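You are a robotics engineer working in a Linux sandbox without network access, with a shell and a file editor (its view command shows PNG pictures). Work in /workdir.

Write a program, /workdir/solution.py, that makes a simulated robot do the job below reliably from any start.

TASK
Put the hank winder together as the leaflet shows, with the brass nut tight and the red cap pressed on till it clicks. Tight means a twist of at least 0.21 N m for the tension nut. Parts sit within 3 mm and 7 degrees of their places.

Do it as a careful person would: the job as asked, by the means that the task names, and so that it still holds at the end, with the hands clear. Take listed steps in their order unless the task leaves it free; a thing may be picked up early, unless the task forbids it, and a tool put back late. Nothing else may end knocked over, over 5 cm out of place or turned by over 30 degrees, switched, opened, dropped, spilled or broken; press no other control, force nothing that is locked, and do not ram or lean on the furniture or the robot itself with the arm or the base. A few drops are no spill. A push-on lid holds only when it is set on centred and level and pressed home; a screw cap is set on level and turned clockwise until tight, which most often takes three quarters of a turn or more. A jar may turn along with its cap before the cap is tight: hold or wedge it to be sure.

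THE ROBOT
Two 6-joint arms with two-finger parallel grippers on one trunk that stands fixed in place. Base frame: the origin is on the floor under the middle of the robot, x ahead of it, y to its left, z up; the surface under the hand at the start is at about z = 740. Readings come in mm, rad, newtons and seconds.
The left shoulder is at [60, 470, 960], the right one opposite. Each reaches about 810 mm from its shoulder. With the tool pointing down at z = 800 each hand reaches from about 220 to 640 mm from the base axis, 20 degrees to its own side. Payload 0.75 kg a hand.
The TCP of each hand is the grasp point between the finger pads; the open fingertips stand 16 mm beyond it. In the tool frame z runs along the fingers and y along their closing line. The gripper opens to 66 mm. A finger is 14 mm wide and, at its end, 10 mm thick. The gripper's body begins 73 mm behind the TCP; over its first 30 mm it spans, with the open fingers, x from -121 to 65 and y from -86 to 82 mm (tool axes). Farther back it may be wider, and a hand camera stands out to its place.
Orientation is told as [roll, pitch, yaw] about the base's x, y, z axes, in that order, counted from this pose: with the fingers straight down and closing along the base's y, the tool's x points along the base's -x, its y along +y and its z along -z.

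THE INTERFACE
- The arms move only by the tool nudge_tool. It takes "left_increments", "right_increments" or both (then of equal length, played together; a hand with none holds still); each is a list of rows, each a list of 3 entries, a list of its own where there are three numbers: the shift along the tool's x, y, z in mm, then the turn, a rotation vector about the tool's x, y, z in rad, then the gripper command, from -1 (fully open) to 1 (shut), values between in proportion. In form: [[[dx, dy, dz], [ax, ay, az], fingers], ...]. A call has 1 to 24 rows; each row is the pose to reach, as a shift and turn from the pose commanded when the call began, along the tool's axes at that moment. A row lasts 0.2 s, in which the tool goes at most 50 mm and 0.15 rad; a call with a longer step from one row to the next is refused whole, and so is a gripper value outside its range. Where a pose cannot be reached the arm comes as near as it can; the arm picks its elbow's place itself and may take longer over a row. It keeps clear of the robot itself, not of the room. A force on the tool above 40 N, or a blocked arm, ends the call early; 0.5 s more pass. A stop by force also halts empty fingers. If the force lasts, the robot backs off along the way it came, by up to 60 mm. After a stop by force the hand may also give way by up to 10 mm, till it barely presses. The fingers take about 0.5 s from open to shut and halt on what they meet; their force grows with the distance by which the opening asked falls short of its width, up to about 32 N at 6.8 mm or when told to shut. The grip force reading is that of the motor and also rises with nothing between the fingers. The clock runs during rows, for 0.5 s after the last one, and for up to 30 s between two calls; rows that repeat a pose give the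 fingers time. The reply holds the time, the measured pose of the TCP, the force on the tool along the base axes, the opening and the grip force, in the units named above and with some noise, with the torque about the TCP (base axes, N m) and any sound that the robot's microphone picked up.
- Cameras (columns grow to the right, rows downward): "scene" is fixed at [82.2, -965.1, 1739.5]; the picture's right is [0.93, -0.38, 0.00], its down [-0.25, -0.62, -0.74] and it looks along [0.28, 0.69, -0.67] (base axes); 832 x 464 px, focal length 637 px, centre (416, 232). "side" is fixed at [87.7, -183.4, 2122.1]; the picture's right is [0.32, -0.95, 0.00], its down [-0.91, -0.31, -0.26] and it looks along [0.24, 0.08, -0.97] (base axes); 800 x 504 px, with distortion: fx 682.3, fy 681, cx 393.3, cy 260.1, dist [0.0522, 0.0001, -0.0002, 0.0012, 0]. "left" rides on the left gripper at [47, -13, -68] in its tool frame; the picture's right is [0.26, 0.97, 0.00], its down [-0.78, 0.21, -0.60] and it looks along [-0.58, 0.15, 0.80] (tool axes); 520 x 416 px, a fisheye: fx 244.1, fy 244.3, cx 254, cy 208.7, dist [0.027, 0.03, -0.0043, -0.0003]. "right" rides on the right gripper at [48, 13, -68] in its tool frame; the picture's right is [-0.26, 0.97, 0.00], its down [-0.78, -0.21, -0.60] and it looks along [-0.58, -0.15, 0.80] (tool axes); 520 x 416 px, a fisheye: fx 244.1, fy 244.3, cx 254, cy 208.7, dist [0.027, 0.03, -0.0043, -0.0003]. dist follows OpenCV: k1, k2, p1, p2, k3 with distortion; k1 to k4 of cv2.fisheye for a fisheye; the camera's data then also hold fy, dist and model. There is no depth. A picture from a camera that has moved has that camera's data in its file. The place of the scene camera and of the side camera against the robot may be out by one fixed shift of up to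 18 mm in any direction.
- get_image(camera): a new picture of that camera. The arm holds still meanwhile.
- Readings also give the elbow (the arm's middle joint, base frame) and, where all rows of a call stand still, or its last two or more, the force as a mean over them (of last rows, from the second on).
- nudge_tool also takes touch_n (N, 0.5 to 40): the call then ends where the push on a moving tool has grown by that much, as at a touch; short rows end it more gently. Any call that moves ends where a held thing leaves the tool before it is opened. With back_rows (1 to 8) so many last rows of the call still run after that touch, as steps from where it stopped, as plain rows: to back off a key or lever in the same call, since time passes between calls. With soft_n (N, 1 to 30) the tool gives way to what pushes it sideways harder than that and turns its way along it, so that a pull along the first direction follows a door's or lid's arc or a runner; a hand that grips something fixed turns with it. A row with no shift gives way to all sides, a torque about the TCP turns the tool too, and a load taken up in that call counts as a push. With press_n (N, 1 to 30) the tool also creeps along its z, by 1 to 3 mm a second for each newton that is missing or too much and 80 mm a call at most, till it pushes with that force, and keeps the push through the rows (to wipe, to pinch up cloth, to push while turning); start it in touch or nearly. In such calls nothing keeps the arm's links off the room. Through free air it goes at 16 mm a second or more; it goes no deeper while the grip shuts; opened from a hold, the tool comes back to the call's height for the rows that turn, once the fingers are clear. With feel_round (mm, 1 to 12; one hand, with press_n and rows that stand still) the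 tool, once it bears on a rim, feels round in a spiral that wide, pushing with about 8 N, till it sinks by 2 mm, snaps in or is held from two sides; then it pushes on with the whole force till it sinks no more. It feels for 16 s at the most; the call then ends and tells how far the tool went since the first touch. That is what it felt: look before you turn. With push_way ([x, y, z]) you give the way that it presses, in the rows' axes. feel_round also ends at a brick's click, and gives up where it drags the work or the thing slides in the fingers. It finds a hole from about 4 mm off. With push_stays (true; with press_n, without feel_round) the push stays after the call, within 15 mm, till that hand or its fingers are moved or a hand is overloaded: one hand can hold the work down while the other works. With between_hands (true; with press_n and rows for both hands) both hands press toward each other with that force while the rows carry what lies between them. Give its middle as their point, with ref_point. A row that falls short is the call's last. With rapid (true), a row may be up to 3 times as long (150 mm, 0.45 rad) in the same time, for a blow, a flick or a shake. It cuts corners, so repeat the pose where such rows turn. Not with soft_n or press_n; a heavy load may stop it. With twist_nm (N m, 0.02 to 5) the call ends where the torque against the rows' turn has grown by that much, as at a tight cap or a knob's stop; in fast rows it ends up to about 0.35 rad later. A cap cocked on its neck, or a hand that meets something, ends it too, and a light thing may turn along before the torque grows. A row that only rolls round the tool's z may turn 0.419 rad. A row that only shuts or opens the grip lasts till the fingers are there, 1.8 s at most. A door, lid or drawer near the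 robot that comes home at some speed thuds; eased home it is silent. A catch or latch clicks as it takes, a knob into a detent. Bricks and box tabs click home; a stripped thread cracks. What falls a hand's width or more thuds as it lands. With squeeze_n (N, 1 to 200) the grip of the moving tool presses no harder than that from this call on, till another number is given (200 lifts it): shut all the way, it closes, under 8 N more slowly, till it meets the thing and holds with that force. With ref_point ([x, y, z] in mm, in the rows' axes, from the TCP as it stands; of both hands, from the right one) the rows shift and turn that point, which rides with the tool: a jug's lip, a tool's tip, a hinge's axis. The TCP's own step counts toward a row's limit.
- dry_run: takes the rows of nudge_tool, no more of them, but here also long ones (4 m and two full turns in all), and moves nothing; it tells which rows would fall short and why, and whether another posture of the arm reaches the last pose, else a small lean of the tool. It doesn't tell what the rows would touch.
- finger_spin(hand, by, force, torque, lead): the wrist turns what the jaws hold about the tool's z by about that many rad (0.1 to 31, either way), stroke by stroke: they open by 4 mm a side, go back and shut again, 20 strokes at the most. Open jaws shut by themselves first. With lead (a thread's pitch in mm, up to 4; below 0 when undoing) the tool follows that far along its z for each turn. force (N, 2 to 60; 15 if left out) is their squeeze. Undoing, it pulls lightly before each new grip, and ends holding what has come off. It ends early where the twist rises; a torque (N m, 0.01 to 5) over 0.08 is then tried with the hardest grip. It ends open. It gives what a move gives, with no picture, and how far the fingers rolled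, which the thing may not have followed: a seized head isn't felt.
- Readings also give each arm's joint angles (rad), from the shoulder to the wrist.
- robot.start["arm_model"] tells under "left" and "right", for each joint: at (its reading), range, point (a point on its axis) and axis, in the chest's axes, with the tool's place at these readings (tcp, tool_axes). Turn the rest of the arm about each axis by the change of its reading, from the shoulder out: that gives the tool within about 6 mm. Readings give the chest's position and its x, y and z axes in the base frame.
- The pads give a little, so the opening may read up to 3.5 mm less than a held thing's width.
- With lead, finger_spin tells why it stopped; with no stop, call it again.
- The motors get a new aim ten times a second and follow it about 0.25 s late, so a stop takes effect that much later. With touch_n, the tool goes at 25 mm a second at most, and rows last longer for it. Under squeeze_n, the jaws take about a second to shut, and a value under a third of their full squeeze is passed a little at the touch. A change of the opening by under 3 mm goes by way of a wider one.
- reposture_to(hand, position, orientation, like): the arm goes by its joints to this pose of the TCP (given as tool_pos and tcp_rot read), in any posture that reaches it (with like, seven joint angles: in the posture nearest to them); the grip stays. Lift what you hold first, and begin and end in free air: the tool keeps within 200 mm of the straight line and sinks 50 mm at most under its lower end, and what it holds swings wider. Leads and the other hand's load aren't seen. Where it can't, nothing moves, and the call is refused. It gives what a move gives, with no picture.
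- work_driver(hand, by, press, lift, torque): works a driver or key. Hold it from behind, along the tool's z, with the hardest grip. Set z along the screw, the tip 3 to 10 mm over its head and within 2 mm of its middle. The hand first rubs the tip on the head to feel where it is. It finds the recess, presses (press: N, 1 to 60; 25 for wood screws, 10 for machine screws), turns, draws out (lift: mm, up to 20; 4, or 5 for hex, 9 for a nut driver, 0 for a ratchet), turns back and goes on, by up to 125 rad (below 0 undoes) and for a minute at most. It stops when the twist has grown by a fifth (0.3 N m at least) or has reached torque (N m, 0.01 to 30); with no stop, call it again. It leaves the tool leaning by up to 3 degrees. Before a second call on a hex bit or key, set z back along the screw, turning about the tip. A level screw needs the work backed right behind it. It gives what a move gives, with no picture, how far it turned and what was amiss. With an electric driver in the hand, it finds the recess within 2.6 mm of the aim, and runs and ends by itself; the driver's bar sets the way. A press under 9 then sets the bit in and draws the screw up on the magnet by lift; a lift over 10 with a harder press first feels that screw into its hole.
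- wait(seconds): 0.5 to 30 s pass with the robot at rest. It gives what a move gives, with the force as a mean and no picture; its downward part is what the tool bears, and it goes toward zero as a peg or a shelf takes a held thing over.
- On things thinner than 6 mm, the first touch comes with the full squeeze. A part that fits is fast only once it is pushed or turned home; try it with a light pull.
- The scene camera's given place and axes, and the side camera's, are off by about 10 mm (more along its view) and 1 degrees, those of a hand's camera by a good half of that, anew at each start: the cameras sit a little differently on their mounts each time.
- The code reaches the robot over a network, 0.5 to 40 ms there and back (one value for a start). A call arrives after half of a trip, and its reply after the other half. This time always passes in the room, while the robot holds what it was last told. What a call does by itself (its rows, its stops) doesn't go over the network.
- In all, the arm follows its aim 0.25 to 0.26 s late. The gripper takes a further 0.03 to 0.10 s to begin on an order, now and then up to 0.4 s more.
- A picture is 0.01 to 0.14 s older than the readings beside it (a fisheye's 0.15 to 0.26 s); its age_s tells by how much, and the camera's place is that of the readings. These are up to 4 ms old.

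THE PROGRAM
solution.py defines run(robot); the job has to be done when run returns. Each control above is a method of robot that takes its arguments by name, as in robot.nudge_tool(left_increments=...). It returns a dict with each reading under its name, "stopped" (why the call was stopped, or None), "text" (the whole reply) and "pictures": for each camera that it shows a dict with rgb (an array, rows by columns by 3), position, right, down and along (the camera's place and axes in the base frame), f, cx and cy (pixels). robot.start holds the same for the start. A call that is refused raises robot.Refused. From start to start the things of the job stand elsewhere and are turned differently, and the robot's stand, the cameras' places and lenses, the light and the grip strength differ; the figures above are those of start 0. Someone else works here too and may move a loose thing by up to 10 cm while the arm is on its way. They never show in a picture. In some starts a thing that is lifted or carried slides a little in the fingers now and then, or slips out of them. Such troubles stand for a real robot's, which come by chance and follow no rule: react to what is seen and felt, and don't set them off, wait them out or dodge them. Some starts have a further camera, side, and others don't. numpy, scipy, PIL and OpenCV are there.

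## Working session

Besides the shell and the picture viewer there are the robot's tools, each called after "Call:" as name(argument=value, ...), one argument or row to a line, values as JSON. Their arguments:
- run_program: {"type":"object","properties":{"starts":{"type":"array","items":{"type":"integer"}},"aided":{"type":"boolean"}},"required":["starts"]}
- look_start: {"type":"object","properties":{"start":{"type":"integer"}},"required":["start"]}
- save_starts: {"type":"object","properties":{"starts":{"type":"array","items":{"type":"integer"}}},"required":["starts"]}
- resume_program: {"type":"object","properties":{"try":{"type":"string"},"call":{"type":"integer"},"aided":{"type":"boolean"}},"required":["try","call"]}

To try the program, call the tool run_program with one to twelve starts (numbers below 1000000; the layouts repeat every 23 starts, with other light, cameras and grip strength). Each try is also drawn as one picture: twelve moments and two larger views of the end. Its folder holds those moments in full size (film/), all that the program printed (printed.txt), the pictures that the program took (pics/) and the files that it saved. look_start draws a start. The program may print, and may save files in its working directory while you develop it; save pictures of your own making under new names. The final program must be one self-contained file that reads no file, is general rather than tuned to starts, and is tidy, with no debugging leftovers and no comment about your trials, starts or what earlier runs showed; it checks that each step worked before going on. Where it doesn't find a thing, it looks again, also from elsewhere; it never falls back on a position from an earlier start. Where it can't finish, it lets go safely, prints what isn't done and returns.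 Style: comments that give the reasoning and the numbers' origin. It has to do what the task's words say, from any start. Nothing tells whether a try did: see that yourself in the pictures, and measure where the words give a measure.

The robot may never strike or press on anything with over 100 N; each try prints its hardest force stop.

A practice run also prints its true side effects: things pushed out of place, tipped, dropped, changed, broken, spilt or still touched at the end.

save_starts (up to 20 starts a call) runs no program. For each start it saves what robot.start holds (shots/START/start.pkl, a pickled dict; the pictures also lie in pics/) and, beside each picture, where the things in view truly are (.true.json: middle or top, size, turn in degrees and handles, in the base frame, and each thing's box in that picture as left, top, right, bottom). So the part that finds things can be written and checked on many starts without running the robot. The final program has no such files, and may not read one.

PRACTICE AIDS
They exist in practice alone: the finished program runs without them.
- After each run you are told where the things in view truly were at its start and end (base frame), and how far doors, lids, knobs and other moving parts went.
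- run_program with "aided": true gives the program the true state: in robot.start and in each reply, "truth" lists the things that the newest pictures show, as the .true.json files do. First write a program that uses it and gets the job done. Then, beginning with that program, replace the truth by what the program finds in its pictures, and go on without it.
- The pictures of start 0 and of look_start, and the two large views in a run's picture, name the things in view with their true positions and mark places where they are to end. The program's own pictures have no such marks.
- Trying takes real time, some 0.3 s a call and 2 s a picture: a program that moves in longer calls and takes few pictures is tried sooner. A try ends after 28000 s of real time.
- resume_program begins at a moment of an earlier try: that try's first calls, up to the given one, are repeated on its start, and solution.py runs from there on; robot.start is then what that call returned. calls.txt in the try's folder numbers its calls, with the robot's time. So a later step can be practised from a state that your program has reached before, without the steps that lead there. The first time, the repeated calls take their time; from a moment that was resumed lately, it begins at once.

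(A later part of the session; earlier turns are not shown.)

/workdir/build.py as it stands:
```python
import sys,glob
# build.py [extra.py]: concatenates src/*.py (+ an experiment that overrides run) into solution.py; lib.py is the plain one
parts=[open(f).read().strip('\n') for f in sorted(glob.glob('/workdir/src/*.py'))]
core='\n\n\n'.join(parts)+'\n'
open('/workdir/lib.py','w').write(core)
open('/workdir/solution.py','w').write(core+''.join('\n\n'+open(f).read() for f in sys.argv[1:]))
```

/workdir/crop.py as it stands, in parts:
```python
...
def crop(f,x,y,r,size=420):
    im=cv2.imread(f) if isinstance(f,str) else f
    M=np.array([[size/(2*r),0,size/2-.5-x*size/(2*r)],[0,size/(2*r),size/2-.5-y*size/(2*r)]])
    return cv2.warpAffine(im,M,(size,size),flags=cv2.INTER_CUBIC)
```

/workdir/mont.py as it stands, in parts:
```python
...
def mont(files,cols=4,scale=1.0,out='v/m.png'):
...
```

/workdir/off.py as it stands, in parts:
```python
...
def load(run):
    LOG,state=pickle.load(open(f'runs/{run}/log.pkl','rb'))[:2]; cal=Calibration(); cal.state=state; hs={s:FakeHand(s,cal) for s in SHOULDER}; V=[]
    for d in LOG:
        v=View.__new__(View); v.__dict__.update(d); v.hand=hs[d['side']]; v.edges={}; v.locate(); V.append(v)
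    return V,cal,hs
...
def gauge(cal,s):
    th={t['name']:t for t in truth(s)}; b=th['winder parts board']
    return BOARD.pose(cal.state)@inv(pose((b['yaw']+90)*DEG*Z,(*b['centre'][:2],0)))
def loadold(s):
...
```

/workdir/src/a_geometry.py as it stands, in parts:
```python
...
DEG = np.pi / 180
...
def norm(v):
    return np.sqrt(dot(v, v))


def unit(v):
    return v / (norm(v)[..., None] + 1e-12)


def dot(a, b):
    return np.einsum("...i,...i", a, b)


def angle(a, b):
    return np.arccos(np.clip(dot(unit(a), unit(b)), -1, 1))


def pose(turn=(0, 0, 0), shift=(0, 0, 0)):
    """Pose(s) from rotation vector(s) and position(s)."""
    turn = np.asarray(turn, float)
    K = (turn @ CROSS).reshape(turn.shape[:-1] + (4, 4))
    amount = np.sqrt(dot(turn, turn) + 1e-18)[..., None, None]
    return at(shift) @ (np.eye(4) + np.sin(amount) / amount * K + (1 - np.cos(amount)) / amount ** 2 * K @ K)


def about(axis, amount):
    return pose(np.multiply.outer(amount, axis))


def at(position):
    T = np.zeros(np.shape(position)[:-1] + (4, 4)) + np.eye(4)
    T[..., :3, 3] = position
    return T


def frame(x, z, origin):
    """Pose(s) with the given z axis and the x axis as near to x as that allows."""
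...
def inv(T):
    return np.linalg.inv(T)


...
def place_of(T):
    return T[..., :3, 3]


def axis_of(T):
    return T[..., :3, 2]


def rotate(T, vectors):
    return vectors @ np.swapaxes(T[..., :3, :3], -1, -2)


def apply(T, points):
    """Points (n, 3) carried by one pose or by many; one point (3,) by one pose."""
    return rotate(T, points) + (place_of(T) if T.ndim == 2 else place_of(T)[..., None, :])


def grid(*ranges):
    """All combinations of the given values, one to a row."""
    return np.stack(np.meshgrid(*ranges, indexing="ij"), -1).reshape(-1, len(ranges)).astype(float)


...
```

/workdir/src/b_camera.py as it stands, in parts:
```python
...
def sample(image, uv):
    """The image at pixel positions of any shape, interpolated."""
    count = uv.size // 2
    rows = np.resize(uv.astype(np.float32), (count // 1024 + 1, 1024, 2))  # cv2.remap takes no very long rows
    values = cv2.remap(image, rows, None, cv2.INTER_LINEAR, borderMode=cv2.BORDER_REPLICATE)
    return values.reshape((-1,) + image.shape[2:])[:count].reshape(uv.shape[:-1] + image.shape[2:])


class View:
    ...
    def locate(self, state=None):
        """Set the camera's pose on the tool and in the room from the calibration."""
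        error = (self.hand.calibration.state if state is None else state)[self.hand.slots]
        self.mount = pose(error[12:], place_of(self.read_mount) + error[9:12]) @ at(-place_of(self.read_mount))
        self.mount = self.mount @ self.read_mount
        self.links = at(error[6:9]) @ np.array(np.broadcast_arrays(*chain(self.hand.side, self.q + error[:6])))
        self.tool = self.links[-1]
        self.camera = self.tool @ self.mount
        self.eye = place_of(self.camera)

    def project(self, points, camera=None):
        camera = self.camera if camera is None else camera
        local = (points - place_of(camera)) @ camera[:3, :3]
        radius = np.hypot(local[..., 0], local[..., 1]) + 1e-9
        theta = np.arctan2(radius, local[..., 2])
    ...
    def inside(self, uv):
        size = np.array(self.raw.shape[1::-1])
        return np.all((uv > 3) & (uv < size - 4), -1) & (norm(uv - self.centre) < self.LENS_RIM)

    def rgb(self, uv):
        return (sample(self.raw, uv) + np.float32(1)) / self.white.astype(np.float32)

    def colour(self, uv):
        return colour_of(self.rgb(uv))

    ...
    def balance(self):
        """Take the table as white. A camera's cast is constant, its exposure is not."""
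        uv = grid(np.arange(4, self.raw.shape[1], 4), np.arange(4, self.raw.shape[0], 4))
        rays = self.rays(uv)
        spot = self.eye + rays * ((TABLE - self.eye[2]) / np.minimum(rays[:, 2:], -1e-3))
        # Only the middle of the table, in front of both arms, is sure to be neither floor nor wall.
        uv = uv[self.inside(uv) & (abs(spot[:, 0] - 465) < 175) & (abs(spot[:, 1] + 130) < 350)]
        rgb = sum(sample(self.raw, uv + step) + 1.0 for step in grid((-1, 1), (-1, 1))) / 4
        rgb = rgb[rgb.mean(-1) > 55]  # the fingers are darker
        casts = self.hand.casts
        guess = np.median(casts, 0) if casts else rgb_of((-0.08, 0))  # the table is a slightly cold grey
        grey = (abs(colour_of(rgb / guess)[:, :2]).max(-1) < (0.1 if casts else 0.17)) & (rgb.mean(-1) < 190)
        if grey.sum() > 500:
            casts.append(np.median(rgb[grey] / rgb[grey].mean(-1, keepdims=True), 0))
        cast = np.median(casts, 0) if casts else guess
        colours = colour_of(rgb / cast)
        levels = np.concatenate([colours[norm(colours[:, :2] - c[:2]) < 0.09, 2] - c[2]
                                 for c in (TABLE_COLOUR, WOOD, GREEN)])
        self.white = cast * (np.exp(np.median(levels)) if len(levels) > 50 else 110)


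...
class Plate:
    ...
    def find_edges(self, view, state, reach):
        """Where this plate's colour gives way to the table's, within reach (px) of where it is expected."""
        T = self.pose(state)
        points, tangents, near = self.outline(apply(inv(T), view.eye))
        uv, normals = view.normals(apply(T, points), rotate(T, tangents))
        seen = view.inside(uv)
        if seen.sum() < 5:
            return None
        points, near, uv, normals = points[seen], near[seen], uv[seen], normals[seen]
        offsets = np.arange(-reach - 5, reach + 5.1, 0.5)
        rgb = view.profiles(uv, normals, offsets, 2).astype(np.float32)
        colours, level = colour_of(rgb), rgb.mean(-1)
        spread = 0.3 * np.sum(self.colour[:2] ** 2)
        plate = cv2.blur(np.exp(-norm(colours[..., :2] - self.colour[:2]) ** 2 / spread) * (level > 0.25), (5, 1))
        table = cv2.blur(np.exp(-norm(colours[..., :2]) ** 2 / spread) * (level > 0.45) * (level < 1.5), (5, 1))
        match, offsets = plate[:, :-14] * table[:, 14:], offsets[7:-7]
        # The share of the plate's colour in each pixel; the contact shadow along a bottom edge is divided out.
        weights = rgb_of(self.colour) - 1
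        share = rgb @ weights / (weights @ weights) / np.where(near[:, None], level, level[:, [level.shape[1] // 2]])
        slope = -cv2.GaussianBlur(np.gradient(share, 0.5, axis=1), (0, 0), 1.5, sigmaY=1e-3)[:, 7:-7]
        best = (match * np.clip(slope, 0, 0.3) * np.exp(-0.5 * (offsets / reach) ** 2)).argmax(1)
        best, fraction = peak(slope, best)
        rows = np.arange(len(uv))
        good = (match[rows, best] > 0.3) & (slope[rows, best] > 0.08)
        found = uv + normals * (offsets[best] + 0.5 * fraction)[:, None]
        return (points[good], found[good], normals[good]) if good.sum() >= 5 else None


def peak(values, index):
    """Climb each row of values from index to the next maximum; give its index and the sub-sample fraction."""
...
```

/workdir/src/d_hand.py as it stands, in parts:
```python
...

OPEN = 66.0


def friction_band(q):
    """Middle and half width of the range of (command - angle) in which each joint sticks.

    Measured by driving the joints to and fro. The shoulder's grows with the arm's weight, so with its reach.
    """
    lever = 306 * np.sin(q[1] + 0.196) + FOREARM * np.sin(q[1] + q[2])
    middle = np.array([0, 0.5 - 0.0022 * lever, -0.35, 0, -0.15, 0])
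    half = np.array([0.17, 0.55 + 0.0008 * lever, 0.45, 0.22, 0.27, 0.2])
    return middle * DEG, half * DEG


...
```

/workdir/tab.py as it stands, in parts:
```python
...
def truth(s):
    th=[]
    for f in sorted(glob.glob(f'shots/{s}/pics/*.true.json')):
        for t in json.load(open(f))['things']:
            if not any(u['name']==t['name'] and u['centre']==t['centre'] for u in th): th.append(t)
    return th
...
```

View /workdir/v/m.png

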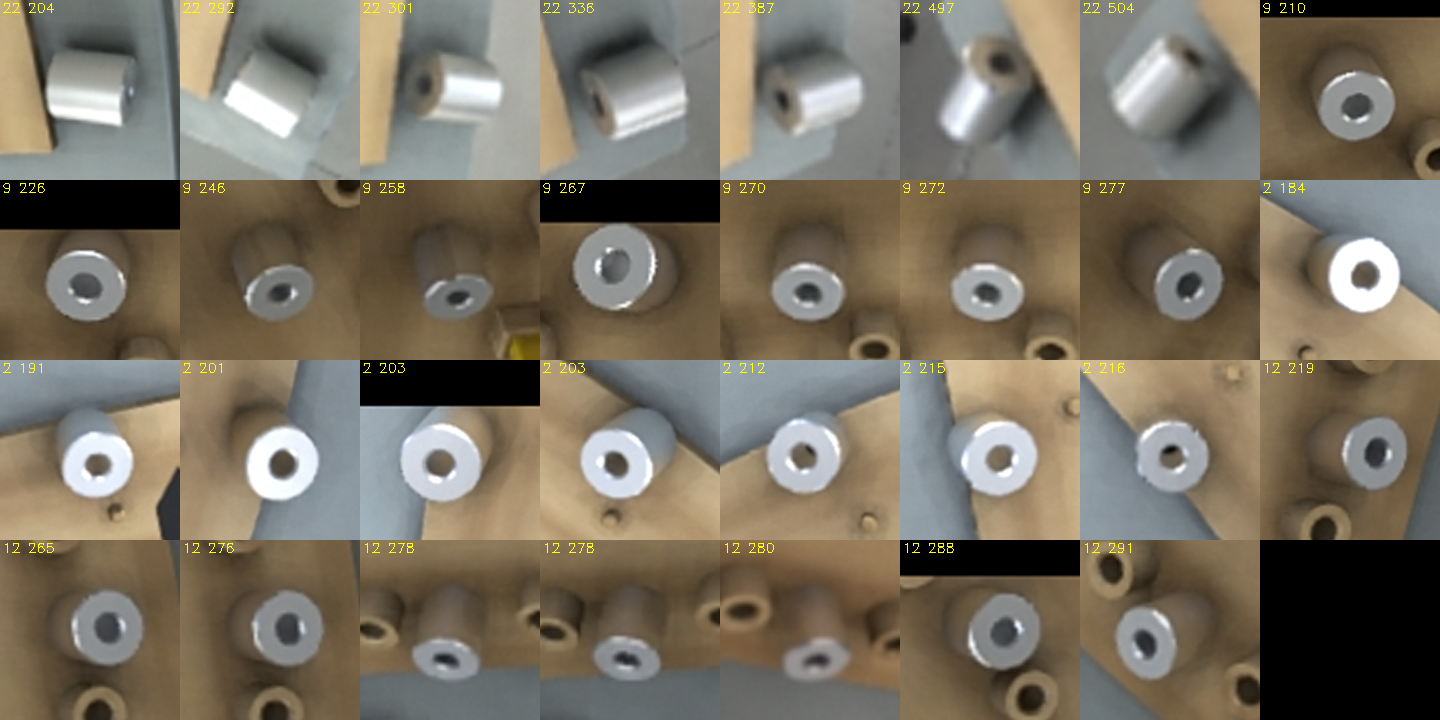

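```bash
cd /workdir && python3 - <<'EOF'
s=open('src/b_camera.py').read()
s=s.replace('''        self.eye = place_of(self.camera)

    def project(self, points, camera=None):
        camera = self.camera if camera is None else camera
        local = (points - place_of(camera)) @ camera[:3, :3]
''','''        self.eye = place_of(self.camera)
        self.mask = None

    def project(self, points):
        local = (points - self.eye) @ self.camera[:3, :3]
''')
s=s.replace('''    def rgb(self, uv):
''','''    def clear(self, uv):
        """Which pixels are in the picture and not behind the fingers."""
        if self.mask is None:
            self.mask = np.zeros(self.raw.shape[:2], np.uint8)
            for side in (1, -1):
                rings = self.project(apply(self.tool, finger(side, self.width).reshape(-1, 3))).reshape(-1, 8, 2)
                for pair in zip(rings, rings[1:]):
                    cv2.fillConvexPoly(self.mask, cv2.convexHull(np.vstack(pair).round().astype(np.int32)), 255)
            self.mask[-40:] = 255  # the gripper's rail
            self.mask = cv2.dilate(self.mask, np.ones((7, 7), np.uint8))
        return self.inside(uv) & (sample(self.mask, uv) == 0)

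    def rgb(self, uv):
''')
s=s.replace('''        uv = uv[self.inside(uv) & (abs''','''        uv = uv[self.clear(uv) & (abs''').replace('''        rgb = rgb[rgb.mean(-1) > 55]  # the fingers are darker
''','''        rgb = rgb[rgb.mean(-1) > 30]
''')
s=s.replace("seen = view.inside(uv)","seen = view.clear(uv)")
open('src/b_camera.py','w').write(s)
s=open('src/a_geometry.py').read()
s+='''

# ------------------------------------------------------------------------------------------------ the gripper
# Measured from the other hand's pictures, in tool axes. A finger is a thin wedge that widens toward the rail.

OPEN = 66.0
FINGERTIP = np.array([3.5, 0, 15.5])
#                          z, x from, x to, y from, y to (y counts outward from half the opening)
FINGER_SECTIONS = np.array([[-73, -24, 24, 8, 30], [-55, -29, 29, 6.5, 27], [-45, -26, 28, 6, 26],
                            [-25, -17, 21, 4, 20], [15.5, -1.5, 9, 0, 2]])


def finger(side, width, step=8.0):
    """Rings of eight points round one finger, from the rail to the tip."""
    z = np.linspace(-73, 15.5, int(88.5 / step) + 1)
    x0, x1, y0, y1 = (np.interp(z, FINGER_SECTIONS[:, 0], column)[:, None] for column in FINGER_SECTIONS[:, 1:].T)
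    u, v = np.array([[0, 0.5, 1, 1, 1, 0.5, 0, 0], [0, 0, 0, 0.5, 1, 1, 1, 0.5]])
    return np.stack([x0 + u * (x1 - x0), side * (width / 2 + y0 + v * (y1 - y0)), z[:, None] + 0 * u], -1)
'''
open('src/a_geometry.py','w').write(s)
s=open('src/d_hand.py').read().replace("OPEN = 66.0\n\n\n","").replace("half = np.array([0.17, 0.55 + 0.0008 * lever, 0.45, 0.22, 0.27, 0.2])","half = np.array([0.13, 0.52 + 0.0008 * lever, 0.42, 0.1, 0.1, 0.08])")
open('src/d_hand.py','w').write(s)
EOF
cat > src/c_parts.py <<'EOF'
# ------------------------------------------------------------------------------------------------ the parts
# A part's own frame has its origin under its middle and z upward, as it stands in the finished winder.

SMOOTH, CREASE, HOLE = range(3)
BORE = 4.9  # radius of the holes

# Ranges of ln R/G, ln G/B and ln brightness.
CORK = ((0.31, 0.55), (0.30, 0.60), (-0.9, 0.3))
YARN = ((-1.6, -0.45), (-0.05, 0.35), (-1.8, 0.3))
BLACK = ((-0.1, 0.2), (-0.2, 0.1), (-2.0, -0.5))
PALE = ((0.0, 0.14), (-0.07, 0.08), (-0.15, 1.2))
BRASS = ((0.12, 0.55), (0.65, 2.0), (-1.2, 0.7))
BLUE = ((-0.9, -0.25), (-1.1, -0.4), (-1.2, 0.5))
BROWN = ((0.36, 0.70), (0.15, 0.50), (-1.3, 0.1))
RED = ((0.7, 2.0), (-0.15, 0.3), (-1.3, 0.4))


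def likeness(colours, ranges):
    """1 within the colour ranges, fading to 0 outside them."""
    low, high = np.array(ranges, np.float32).T
    beyond = (colours - np.clip(colours, low, high)) / np.float32([0.05, 0.07, 0.15])
    return np.exp(-0.5 * dot(beyond, beyond))


class Shape:
    """What a part looks like: points along its edges, points on its faces, and its paint."""

    def __init__(self, name, height, paints, reversible, mirror=False):
        self.name, self.height, self.paints, self.reversible, self.mirror = name, height, paints, reversible, mirror
        self.middle = Z * height / 2
        self.edges = np.zeros((0, 16))  # point, tangent, the normals of the two faces that meet, way out, kind
        self.faces = np.zeros((0, 6))  # point, normal
        self.discs = []  # (z, radius) of cross sections that can hide the part's own edges
        self.round = False

    def add_edge(self, points, tangents, first, second, kind, out=None):
        columns = np.broadcast_arrays(points, tangents, first, second, first + second if out is None else out)
        self.edges = np.vstack([self.edges, np.c_[np.hstack(columns), np.full(len(columns[0]), kind)]])

    def add_face(self, points, normals):
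        self.faces = np.vstack([self.faces, np.hstack(np.broadcast_arrays(points, normals))])

    def add_hole(self, centre, normal):
        radial = spokes(14)
        self.add_edge(centre + BORE * radial, np.cross(Z, radial), normal, normal, HOLE, -radial)
        return self

    def turned(self, *profile):
        """A solid of revolution, from (radius, z) corners that run from the bottom's middle to the top's."""
        self.round, self.profile = True, np.array(profile, float)
        self.radius = self.profile[:, 0].max()
        steps = np.diff(self.profile, axis=0)
        normals = unit(steps[:, ::-1] * (1, -1))
        for i, (start, step, (outward, upward)) in enumerate(zip(self.profile, steps, normals)):
            if i and np.linalg.det(steps[i - 1:i + 1]) > 0:
                radial = spokes(int(1.6 * start[0]) + 10)
                self.add_edge(start[0] * radial + start[1] * Z, np.cross(Z, radial),
                              normals[i - 1, 0] * radial + normals[i - 1, 1] * Z, outward * radial + upward * Z, CREASE)
                self.discs.append(start[::-1])
            for r, z in start + np.outer(spaced(norm(step)), step):
                radial = spokes(int(r) + 3)
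                self.add_face(r * radial + z * Z, outward * radial + upward * Z)
                if abs(step[1]) > 3:  # as on a prism of 32 faces, whose edges show only in its outline
                    radial, before, after = (spokes(32, phase) for phase in (0, -0.5, 0.5))
                    self.add_edge(r * radial + z * Z, unit(step[0] * radial + step[1] * Z),
                                  outward * before + upward * Z, outward * after + upward * Z, SMOOTH)
        for (r, z), normal in ((profile[0], -Z), (profile[-1], Z)):
            if r > 0:
                self.add_hole(z * Z, normal)
        return self

    def boxed(self, *size):
        self.half = np.array(size) / 2
        self.radius = norm(self.half[:2])
        centre, axes = Z * self.half[2], np.eye(3)
        for k in range(3):
            along, u, v = np.roll(axes, -k, 0)
            spread = [(2 * spaced(2 * dot(self.half, axis), gap) - 1) for axis, gap in ((along, 4.5), (u, 5), (v, 5))]
            for a, b in grid((1, -1), (1, -1)):
                self.add_edge(centre + self.half * (np.outer(spread[0], along) + a * u + b * v), along, a * u, b * v, CREASE)
            for a in (1, -1):
                self.add_face(centre + self.half * (grid(*spread[1:]) @ [u, v] + a * along), a * along)
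        return self

    def likeness(self, colours):
        return np.max([likeness(colours, ranges) for ranges in self.paints], 0)

    def shows_paint(self, sight, normals):
        """Polished steel is pale only where it mirrors the ceiling; elsewhere it takes on any colour around it."""
        return 2 * dot(sight, normals) * normals[..., 2] - sight[..., 2] > (0.2 if self.mirror else -2)

    def unhidden(self, points, eyes):
        """Which of the part's points no cross section of its own hides from the eyes; all in its frame."""
        shown = np.ones(points.shape[:-1], bool)
        sight = eyes - points
        for z, radius in self.discs:
            share = (z - points[..., 2]) / (sight[..., 2] + 1e-9)
            shown &= (share < 1e-3) | (norm((points + share[..., None] * sight)[..., :2]) > radius)
        return shown


def spokes(count, phase=0.0):
    return about(Z, (np.arange(count) + phase) * 2 * np.pi / count)[:, :3, 0]


def spaced(length, gap=4.0):
    count = max(1, round(length / gap))
    return (np.arange(count) + 0.5) / count


WASHER = Shape("cork washer", 12, [CORK], True).turned((BORE, 0), (21, 0), (21, 12), (BORE, 12))
SPOOL = Shape("spool", 40, [YARN, BLACK], True).turned((BORE, 0), (28, 0), (28, 40), (BORE, 40))
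CONE = Shape("cone", 16, [PALE], False).turned((BORE, 0), (18, 0), (18, 8), (10, 16), (BORE, 16))
NUT = Shape("nut", 19, [BRASS], False).turned((BORE, 0), (8, 0), (8, 6), (16, 6), (16, 19), (BORE, 19))
GUIDE = Shape("line guide", 52, [BRASS], False).boxed(18, 12, 52)
BUSH = Shape("bush", 28, [PALE], True, mirror=True).turned((BORE, 0), (13, 0), (13, 28), (BORE, 28))
ARM = Shape("winding arm", 16, [BLUE], True).boxed(160, 28, 16)
CAP = Shape("red cap", 19, [RED], False).turned((BORE, 0), (11, 0), (11, 15), (8, 19), (0, 19))
PEG = Shape("peg", 67, [BROWN], False).turned((0, 0), (4.6, 0), (4.6, 14), (8, 14), (8, 55), (10.5, 61), (6.5, 67), (0, 67))
PEG_HOLE = 65.0  # from the arm's middle hole
for hole_x in (-PEG_HOLE, 0, PEG_HOLE):
    ARM.add_hole(hole_x * X, -Z).add_hole(hole_x * X + ARM.height * Z, Z)


# ------------------------------------------------------------------------------------------------ fitting a part

class Trace:
    """The edges that a shape would show in one picture, for each of many poses, and what the picture has there."""

    STEP = 0.75  # px between the samples across an edge

    def __init__(self, shape, poses, view, reach):
        """reach: how far to search to either side of an edge, in mm."""
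        edges = shape.edges
        eyes = apply(inv(poses), view.eye[None])[:, 0]
        first, second = (eyes @ edges[:, k:k + 3].T > dot(edges[:, :3], edges[:, k:k + 3]) for k in (6, 9))
        outline = first != second
        owner, index = np.nonzero(outline | first & (edges[:, 15] != SMOOTH))
        shown = shape.unhidden(edges[index, :3], eyes[owner])
        owner, index = owner[shown], index[shown]
        point, tangent, face_a, face_b, out = np.moveaxis(rotate(poses[owner], edges[index, :15].reshape(-1, 5, 3)), 1, 0)
        point = point + place_of(poses)[owner]
        sight = unit(view.eye - point)
        normal = np.cross(sight, tangent)
        length = norm(normal)  # an edge seen end-on counts for little
        normal = unit(normal) * np.sign(dot(normal, out))[:, None]
        uv = view.project(point)
        across = view.project(point + normal) - uv
        scale = norm(across) + 1e-6
        count = int(np.clip(reach * np.median(scale) / self.STEP, 1, 16)) + 4 if len(uv) else 5
        step = self.STEP * max(1.0, reach * np.median(scale) / self.STEP / 16) if len(uv) else 1
        across *= (step / scale)[:, None]
        seen = view.clear(uv)
        colours = view.colour(uv[:, None] + across[:, None] * np.arange(-count, count + 1)[:, None])

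        # An edge is a step in colour with the part's paint behind it; a hole's rim is a step into the dark.
        change = (colours[:, 2:] - colours[:, :-2])[:, 2:-2] * np.float32([1.5, 1.2, 1])
        strength = norm(change)
        hole, outline = (edges[index, 15] == HOLE)[:, None], outline[owner, index][:, None]
        strength = np.where(hole, strength * (change[..., 2] < 0), strength)
        paint = shape.likeness(colours)
        painted = shape.shows_paint(sight, np.where(first[owner, index][:, None], face_a, face_b))[:, None]
        if shape.mirror:
            painted |= ~outline & shape.shows_paint(sight, face_b)[:, None]
        behind = np.where(outline | hole, paint[:, :-6], np.maximum(paint[:, :-6], paint[:, 6:]))
        support = strength / (strength + 0.08) * np.where(painted, behind, 0.7)
        support *= np.where(outline & painted, 1 - 0.4 * paint[:, 6:], 1)
        offsets = np.arange(3 - count, count - 2)
        best = (support * np.exp(-0.5 * (offsets / (count - 3.0)) ** 2)).argmax(1)
        rows = np.arange(len(uv))
        self.support = support[rows, best]
        best, fraction = peak(np.pad(strength, ((0, 0), (2, 2)), "edge"), best + 2)
        self.miss = (best - 2 + fraction + offsets[0]) * step / scale  # mm along the normal
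        self.owner, self.scale, self.weight = owner, scale, length * seen
        self.firm = (outline | hole)[:, 0] & painted[:, 0]  # edges that are sure to show; a crease may not
        middles = apply(poses, shape.middle[None])[:, 0]
        self.slopes = np.hstack([normal, np.cross(point - middles[owner], normal)])


def paint_score(shape, poses, view):
    """For each pose, how many of the visible face points have the part's colour, less those that do not."""
    faces = shape.faces[::max(1, len(shape.faces) // 150)]
    points, normals = apply(poses, faces[:, :3]), rotate(poses, faces[:, 3:])
    sight = unit(view.eye - points)
    uv = view.project(points)
    weight = np.maximum(dot(sight, normals), 0) * view.clear(uv) * shape.shows_paint(sight, normals)
    return (weight * (shape.likeness(view.colour(uv)) - 0.7)).sum(1) * len(shape.faces) / len(faces)


class Fit:
    """The best of many guessed poses, each moved until the shape's edges lie on those in the pictures.

    give: how far the guesses may be off, as (shift along x, y, z, turn about x, y, z) in the given axes.
    """

    def __init__(self, shape, views, guesses, reaches=(7, 5, 3, 2, 1.2), give=(20, 20, 20, 0.6, 0.6, 0.6), axes=np.eye(4)):
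        axes = np.kron(np.eye(2), axes[:3, :3])
        stiffness = axes @ np.diag(np.array(give) ** -2.0) @ axes.T
        poses, moved = guesses, np.zeros((len(guesses), 6))
        for reach in (*reaches, None):
            traces = [Trace(shape, poses, view, reach or 1.0) for view in views]
            owner, miss, support, weight, firm, slopes, scale = (
                np.concatenate([getattr(trace, name) for trace in traces])
                for name in ("owner", "miss", "support", "weight", "firm", "slopes", "scale"))
            belongs = (owner == np.arange(len(poses))[:, None]).astype(np.float32)
            tolerance = np.hypot(0.3 * (reach or 1.0), 0.6 / scale)
            step, left = np.zeros((len(poses), 6)), miss
            for _ in range(3 if reach else 0):
                weighted = slopes * (weight * support ** 2 * np.where(firm, 1, 0.4) / (tolerance ** 2 + left ** 2))[:, None]
                normal = (belongs @ (weighted[:, :, None] * slopes[:, None]).reshape(-1, 36)).reshape(-1, 6, 6)
                pull = belongs @ (weighted * miss[:, None]) - moved @ stiffness
                step = np.linalg.solve(normal + stiffness + np.diag([0.01] * 3 + [10] * 3), pull[..., None])[..., 0]
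                left = miss - dot(slopes, step[owner])
            middles = apply(poses, shape.middle[None])[:, 0]
            poses, moved = at(middles + step[:, :3]) @ pose(step[:, 3:]) @ at(-middles) @ poses, moved + step
            hit = support * np.exp(-0.25 * (left / tolerance) ** 2)
            scores = belongs @ (weight * np.where(firm, hit - 0.25, 0.6 * (hit - 0.15)))
            scores += 0.4 * sum(paint_score(shape, poses, view) for view in views)
            if reach:
                keep = np.argsort(-scores)[:max(3, len(poses) // 2)]
                poses, moved = poses[keep], moved[keep]
        best = scores.argmax()
        self.pose, self.score = poses[best], scores[best]
        mine = weight * firm * (owner == best)
        self.edges = mine.sum()  # how much of it was in view
        self.quality = (mine * hit).sum() / (self.edges + 1)  # about 0.6 for a true fit, under 0.25 for a false one


def directions(count):
    """Unit vectors spread evenly over the sphere, from straight up to straight down."""
    z = np.linspace(1, -1, count)
    return about(Z, 2.4 * np.arange(count))[:, :3, 0] * np.sqrt(1 - z ** 2)[:, None] + np.outer(z, Z)


def resting_poses(shape, spot):
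    """Guesses at how a part may lie with its middle over spot, which is on the surface under it."""
    if shape.round:
        axes = directions(70)[:40 if shape.reversible else None]
        poses = frame(np.array([0.6, 0.8, 0.01]), axes, 0 * Z)
    else:
        sides = [about(X, 0), about(X, 90 * DEG)]
        sides += [about(Y, 15 * DEG), about(Y, -15 * DEG)] if shape is ARM else [about(Y, 90 * DEG), about(X, -90 * DEG)]
        poses = np.concatenate([about(Z, np.arange(0, 180, 12) * DEG) @ side for side in sides])
    poses = poses @ at(-shape.middle)
    return at(spot - np.outer(apply(poses, shape.edges[:, :3])[..., 2].min(1), Z)) @ poses
EOF
python3 build.py; cat >> off.py <<'EOF'
NAMES={'cork drag washer':WASHER,'feed spool':SPOOL,'tension cone':CONE,'line guide':GUIDE,'arm bush':BUSH,'winding arm':ARM,'hank peg':PEG,'tension nut':NUT,'spindle cap':CAP}
def overlay(v,shape,T,size=200,r=None,text=''):
    c=apply(T,shape.middle); uv=v.project(c); r=244/norm(v.eye-c)*(r or max(shape.radius,shape.height/2)*1.35+8); im=crop(v.raw[...,::-1].copy(),*uv,r,size)
    e=shape.edges; eye=apply(inv(T),v.eye); a,b=(dot(eye-e[:,:3],e[:,k:k+3])>0 for k in(6,9)); m=((a!=b)|a&(e[:,15]>0))&shape.unhidden(e[:,:3],eye)
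    U=v.project(apply(T,e[m,:3]))
    for u,ok in zip((U-uv)*size/(2*r)+size/2-.5,v.clear(U)): cv2.circle(im,(int(u[0]*16),int(u[1]*16)),12,(255,0,255) if ok else (0,128,0),-1,cv2.LINE_AA,4)
    cv2.putText(im,text,(2,12),0,.42,(0,255,255)); return im
def best_views(V,c,n=3):
    W=sorted([v for v in V if v.clear(v.project(c+15*np.vstack([np.eye(3),-np.eye(3)]))).all()],key=lambda v:norm(v.eye-c)); out=[]
    for v in W:
        if len(out)<n and all(angle(v.eye-c,w.eye-c)>.3 for w in out): out.append(v)
    return out
def getrun(s): return load(f'008_start{s}') if s in(0,22) else loadold(s)
EOF
cat > t.py <<'EOF'
from off import *
import time
ims=[]; rng=np.random.default_rng(0)
for s in (22,9,2,0):
    V,cal,hs=getrun(s); Gm=gauge(cal,s)
    for t in truth(s):
        if t['name'] not in NAMES: continue
        sh=NAMES[t['name']]; c=apply(Gm,np.array(t['centre'])); W=best_views(V,c); t0=time.time()
        f=Fit(sh,W,resting_poses(sh,np.r_[c[:2]+rng.normal(0,3,2),745]))
        print(s,sh.name,'%.2fs'%(time.time()-t0),apply(f.pose,sh.middle)-c,'tilt',t['tilt'],np.degrees(angle(axis_of(f.pose),Z)).round(1),'q %.2f score %.1f n %d'%(f.quality,f.score,f.edges),[int(norm(v.eye-c)) for v in W])
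        ims.append(overlay(W[0],sh,f.pose,160,text=str(s)))
mont(ims,10,1)
EOF
python3 t.py
```

```text
22 cork washer 0.33s [ 0.19  0.03 -0.44] tilt 18 19.2 q 0.62 score 87.5 n 152 [231, 264, 273]
22 spool 0.40s [ 0.59 -0.54  1.27] tilt 15 14.7 q 0.48 score 96.5 n 182 [267, 313, 381]
22 cone 0.55s [0.18 0.17 0.23] tilt 0 2.6 q 0.50 score 73.5 n 145 [241, 243, 310]
22 line guide 0.33s [-0.03  1.09 -7.89] tilt 0 2.3 q 0.36 score 19.4 n 79 [209, 236, 251]
22 bush 0.30s [-0.97 -0.92 -0.34] tilt 90 89.9 q 0.40 score 32.1 n 16 [204, 292, 301]
22 winding arm 0.91s [ 0.05 -0.14 -0.15] tilt 0 0.1 q 0.59 score 145.2 n 263 [208, 217, 219]
22 peg 0.54s [ 0.33  0.97 -0.07] tilt 87 87.0 q 0.51 score 65.9 n 165 [215, 315, 347]
22 peg 0.49s [ 0.41 -0.12  1.52] tilt 0 1.9 q 0.62 score 65.4 n 146 [285, 311, 357]
22 nut 0.53s [ 0.57  0.3  -0.53] tilt 0 1.1 q 0.54 score 71.9 n 144 [192, 210, 247]
22 red cap 0.37s [0.43 0.57 0.83] tilt 0 20.7 q 0.59 score 54.1 n 85 [338, 339, 405]
9 cork washer 0.34s [ 0.43 -0.14  0.52] tilt 15 15.5 q 0.63 score 100.7 n 165 [214, 236, 237]
9 spool 0.41s [ 0.17  1.11 -0.02] tilt 0 1.0 q 0.63 score 139.1 n 197 [243, 304, 308]
9 cone 0.48s [ 1.44 -0.16  0.  ] tilt 0 1.8 q 0.46 score 64.3 n 132 [302, 355, 413]
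9 line guide 0.29s [-0.27 -0.15 -7.68] tilt 0 1.3 q 0.39 score 20.9 n 86 [225, 261, 302]
9 bush 0.28s [ 0.24 -0.29  0.36] tilt 0 1.3 q 0.71 score 63.3 n 79 [210, 246, 258]
9 winding arm 0.75s [-0.47 -0.67 -0.86] tilt 22 18.7 q 0.69 score 205.6 n 306 [212, 221, 254]
9 peg 0.53s [0.75 0.41 2.61] tilt 0 1.7 q 0.59 score 64.9 n 145 [281, 298, 450]
9 peg 0.51s [ 0.07 -0.21  1.95] tilt 0 1.7 q 0.61 score 74.0 n 142 [238, 246, 297]
9 nut 0.46s [ 0.94 -0.29  1.52] tilt 90 89.6 q 0.55 score 62.1 n 145 [205, 243, 248]
9 red cap 0.33s [ 1.79  1.8  -1.38] tilt 90 86.9 q 0.56 score 52.9 n 116 [343, 347, 496]
2 cork washer 0.35s [-0.51  0.91  1.04] tilt 27 27.9 q 0.51 score 67.4 n 148 [205, 210, 271]
2 spool 0.38s [ 0.94 -0.87 -0.12] tilt 0 1.3 q 0.57 score 126.2 n 198 [257, 260, 263]
2 cone 0.45s [-1.85 -0.65  1.39] tilt 0 0.6 q 0.48 score 71.7 n 142 [274, 279, 284]
2 line guide 0.30s [-0.28 -0.28 -4.19] tilt 0 5.5 q 0.32 score 11.7 n 82 [204, 209, 239]
2 bush 0.32s [0.29 0.51 0.42] tilt 0 1.2 q 0.69 score 66.5 n 87 [184, 191, 201]
2 winding arm 0.86s [ 0.77 -1.23  0.1 ] tilt 0 1.1 q 0.68 score 199.3 n 318 [197, 212, 272]
2 peg 0.61s [-0.99 -0.41  2.49] tilt 0 1.0 q 0.60 score 72.9 n 138 [145, 188, 254]
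2 peg 0.54s [1.61 0.36 3.12] tilt 0 0.5 q 0.64 score 63.5 n 124 [176, 224, 231]
2 nut 0.55s [-0.56 -0.14  0.93] tilt 0 4.1 q 0.58 score 73.2 n 140 [184, 190, 204]
2 red cap 0.40s [-1.12 -0.39  1.64] tilt 0 2.2 q 0.60 score 60.7 n 86 [196, 219, 222]
0 cork washer 0.29s [ 0.01  0.3  -0.2 ] tilt 0 2.0 q 0.51 score 77.8 n 155 [254, 256, 283]
0 spool 0.40s [ 0.44 -1.45  0.38] tilt 0 0.3 q 0.61 score 134.8 n 202 [286, 352, 361]
0 cone 0.52s [-0.05  0.01  1.33] tilt 0 2.0 q 0.50 score 68.3 n 140 [247, 257, 280]
0 line guide 0.26s [-0.28  0.64 -7.28] tilt 0 1.6 q 0.38 score 19.8 n 86 [264, 266, 270]
0 bush 0.24s [-0.31 -0.74  0.17] tilt 0 3.6 q 0.59 score 53.1 n 79 [254, 266, 286]
0 winding arm 0.66s [ 0.79 -0.97  0.43] tilt 15 15.1 q 0.73 score 204.4 n 295 [243, 306, 377]
0 peg 0.47s [0.25 1.02 0.8 ] tilt 0 1.3 q 0.49 score 49.0 n 144 [201, 291, 316]
0 peg 0.47s [0.28 0.05 1.68] tilt 0 2.3 q 0.62 score 68.8 n 142 [228, 271, 431]
0 nut 0.50s [0.48 0.41 1.48] tilt 0 8.2 q 0.60 score 73.6 n 134 [214, 248, 289]
0 red cap 0.40s [0.75 0.24 0.88] tilt 0 2.7 q 0.64 score 63.7 n 85 [222, 258, 276]
```

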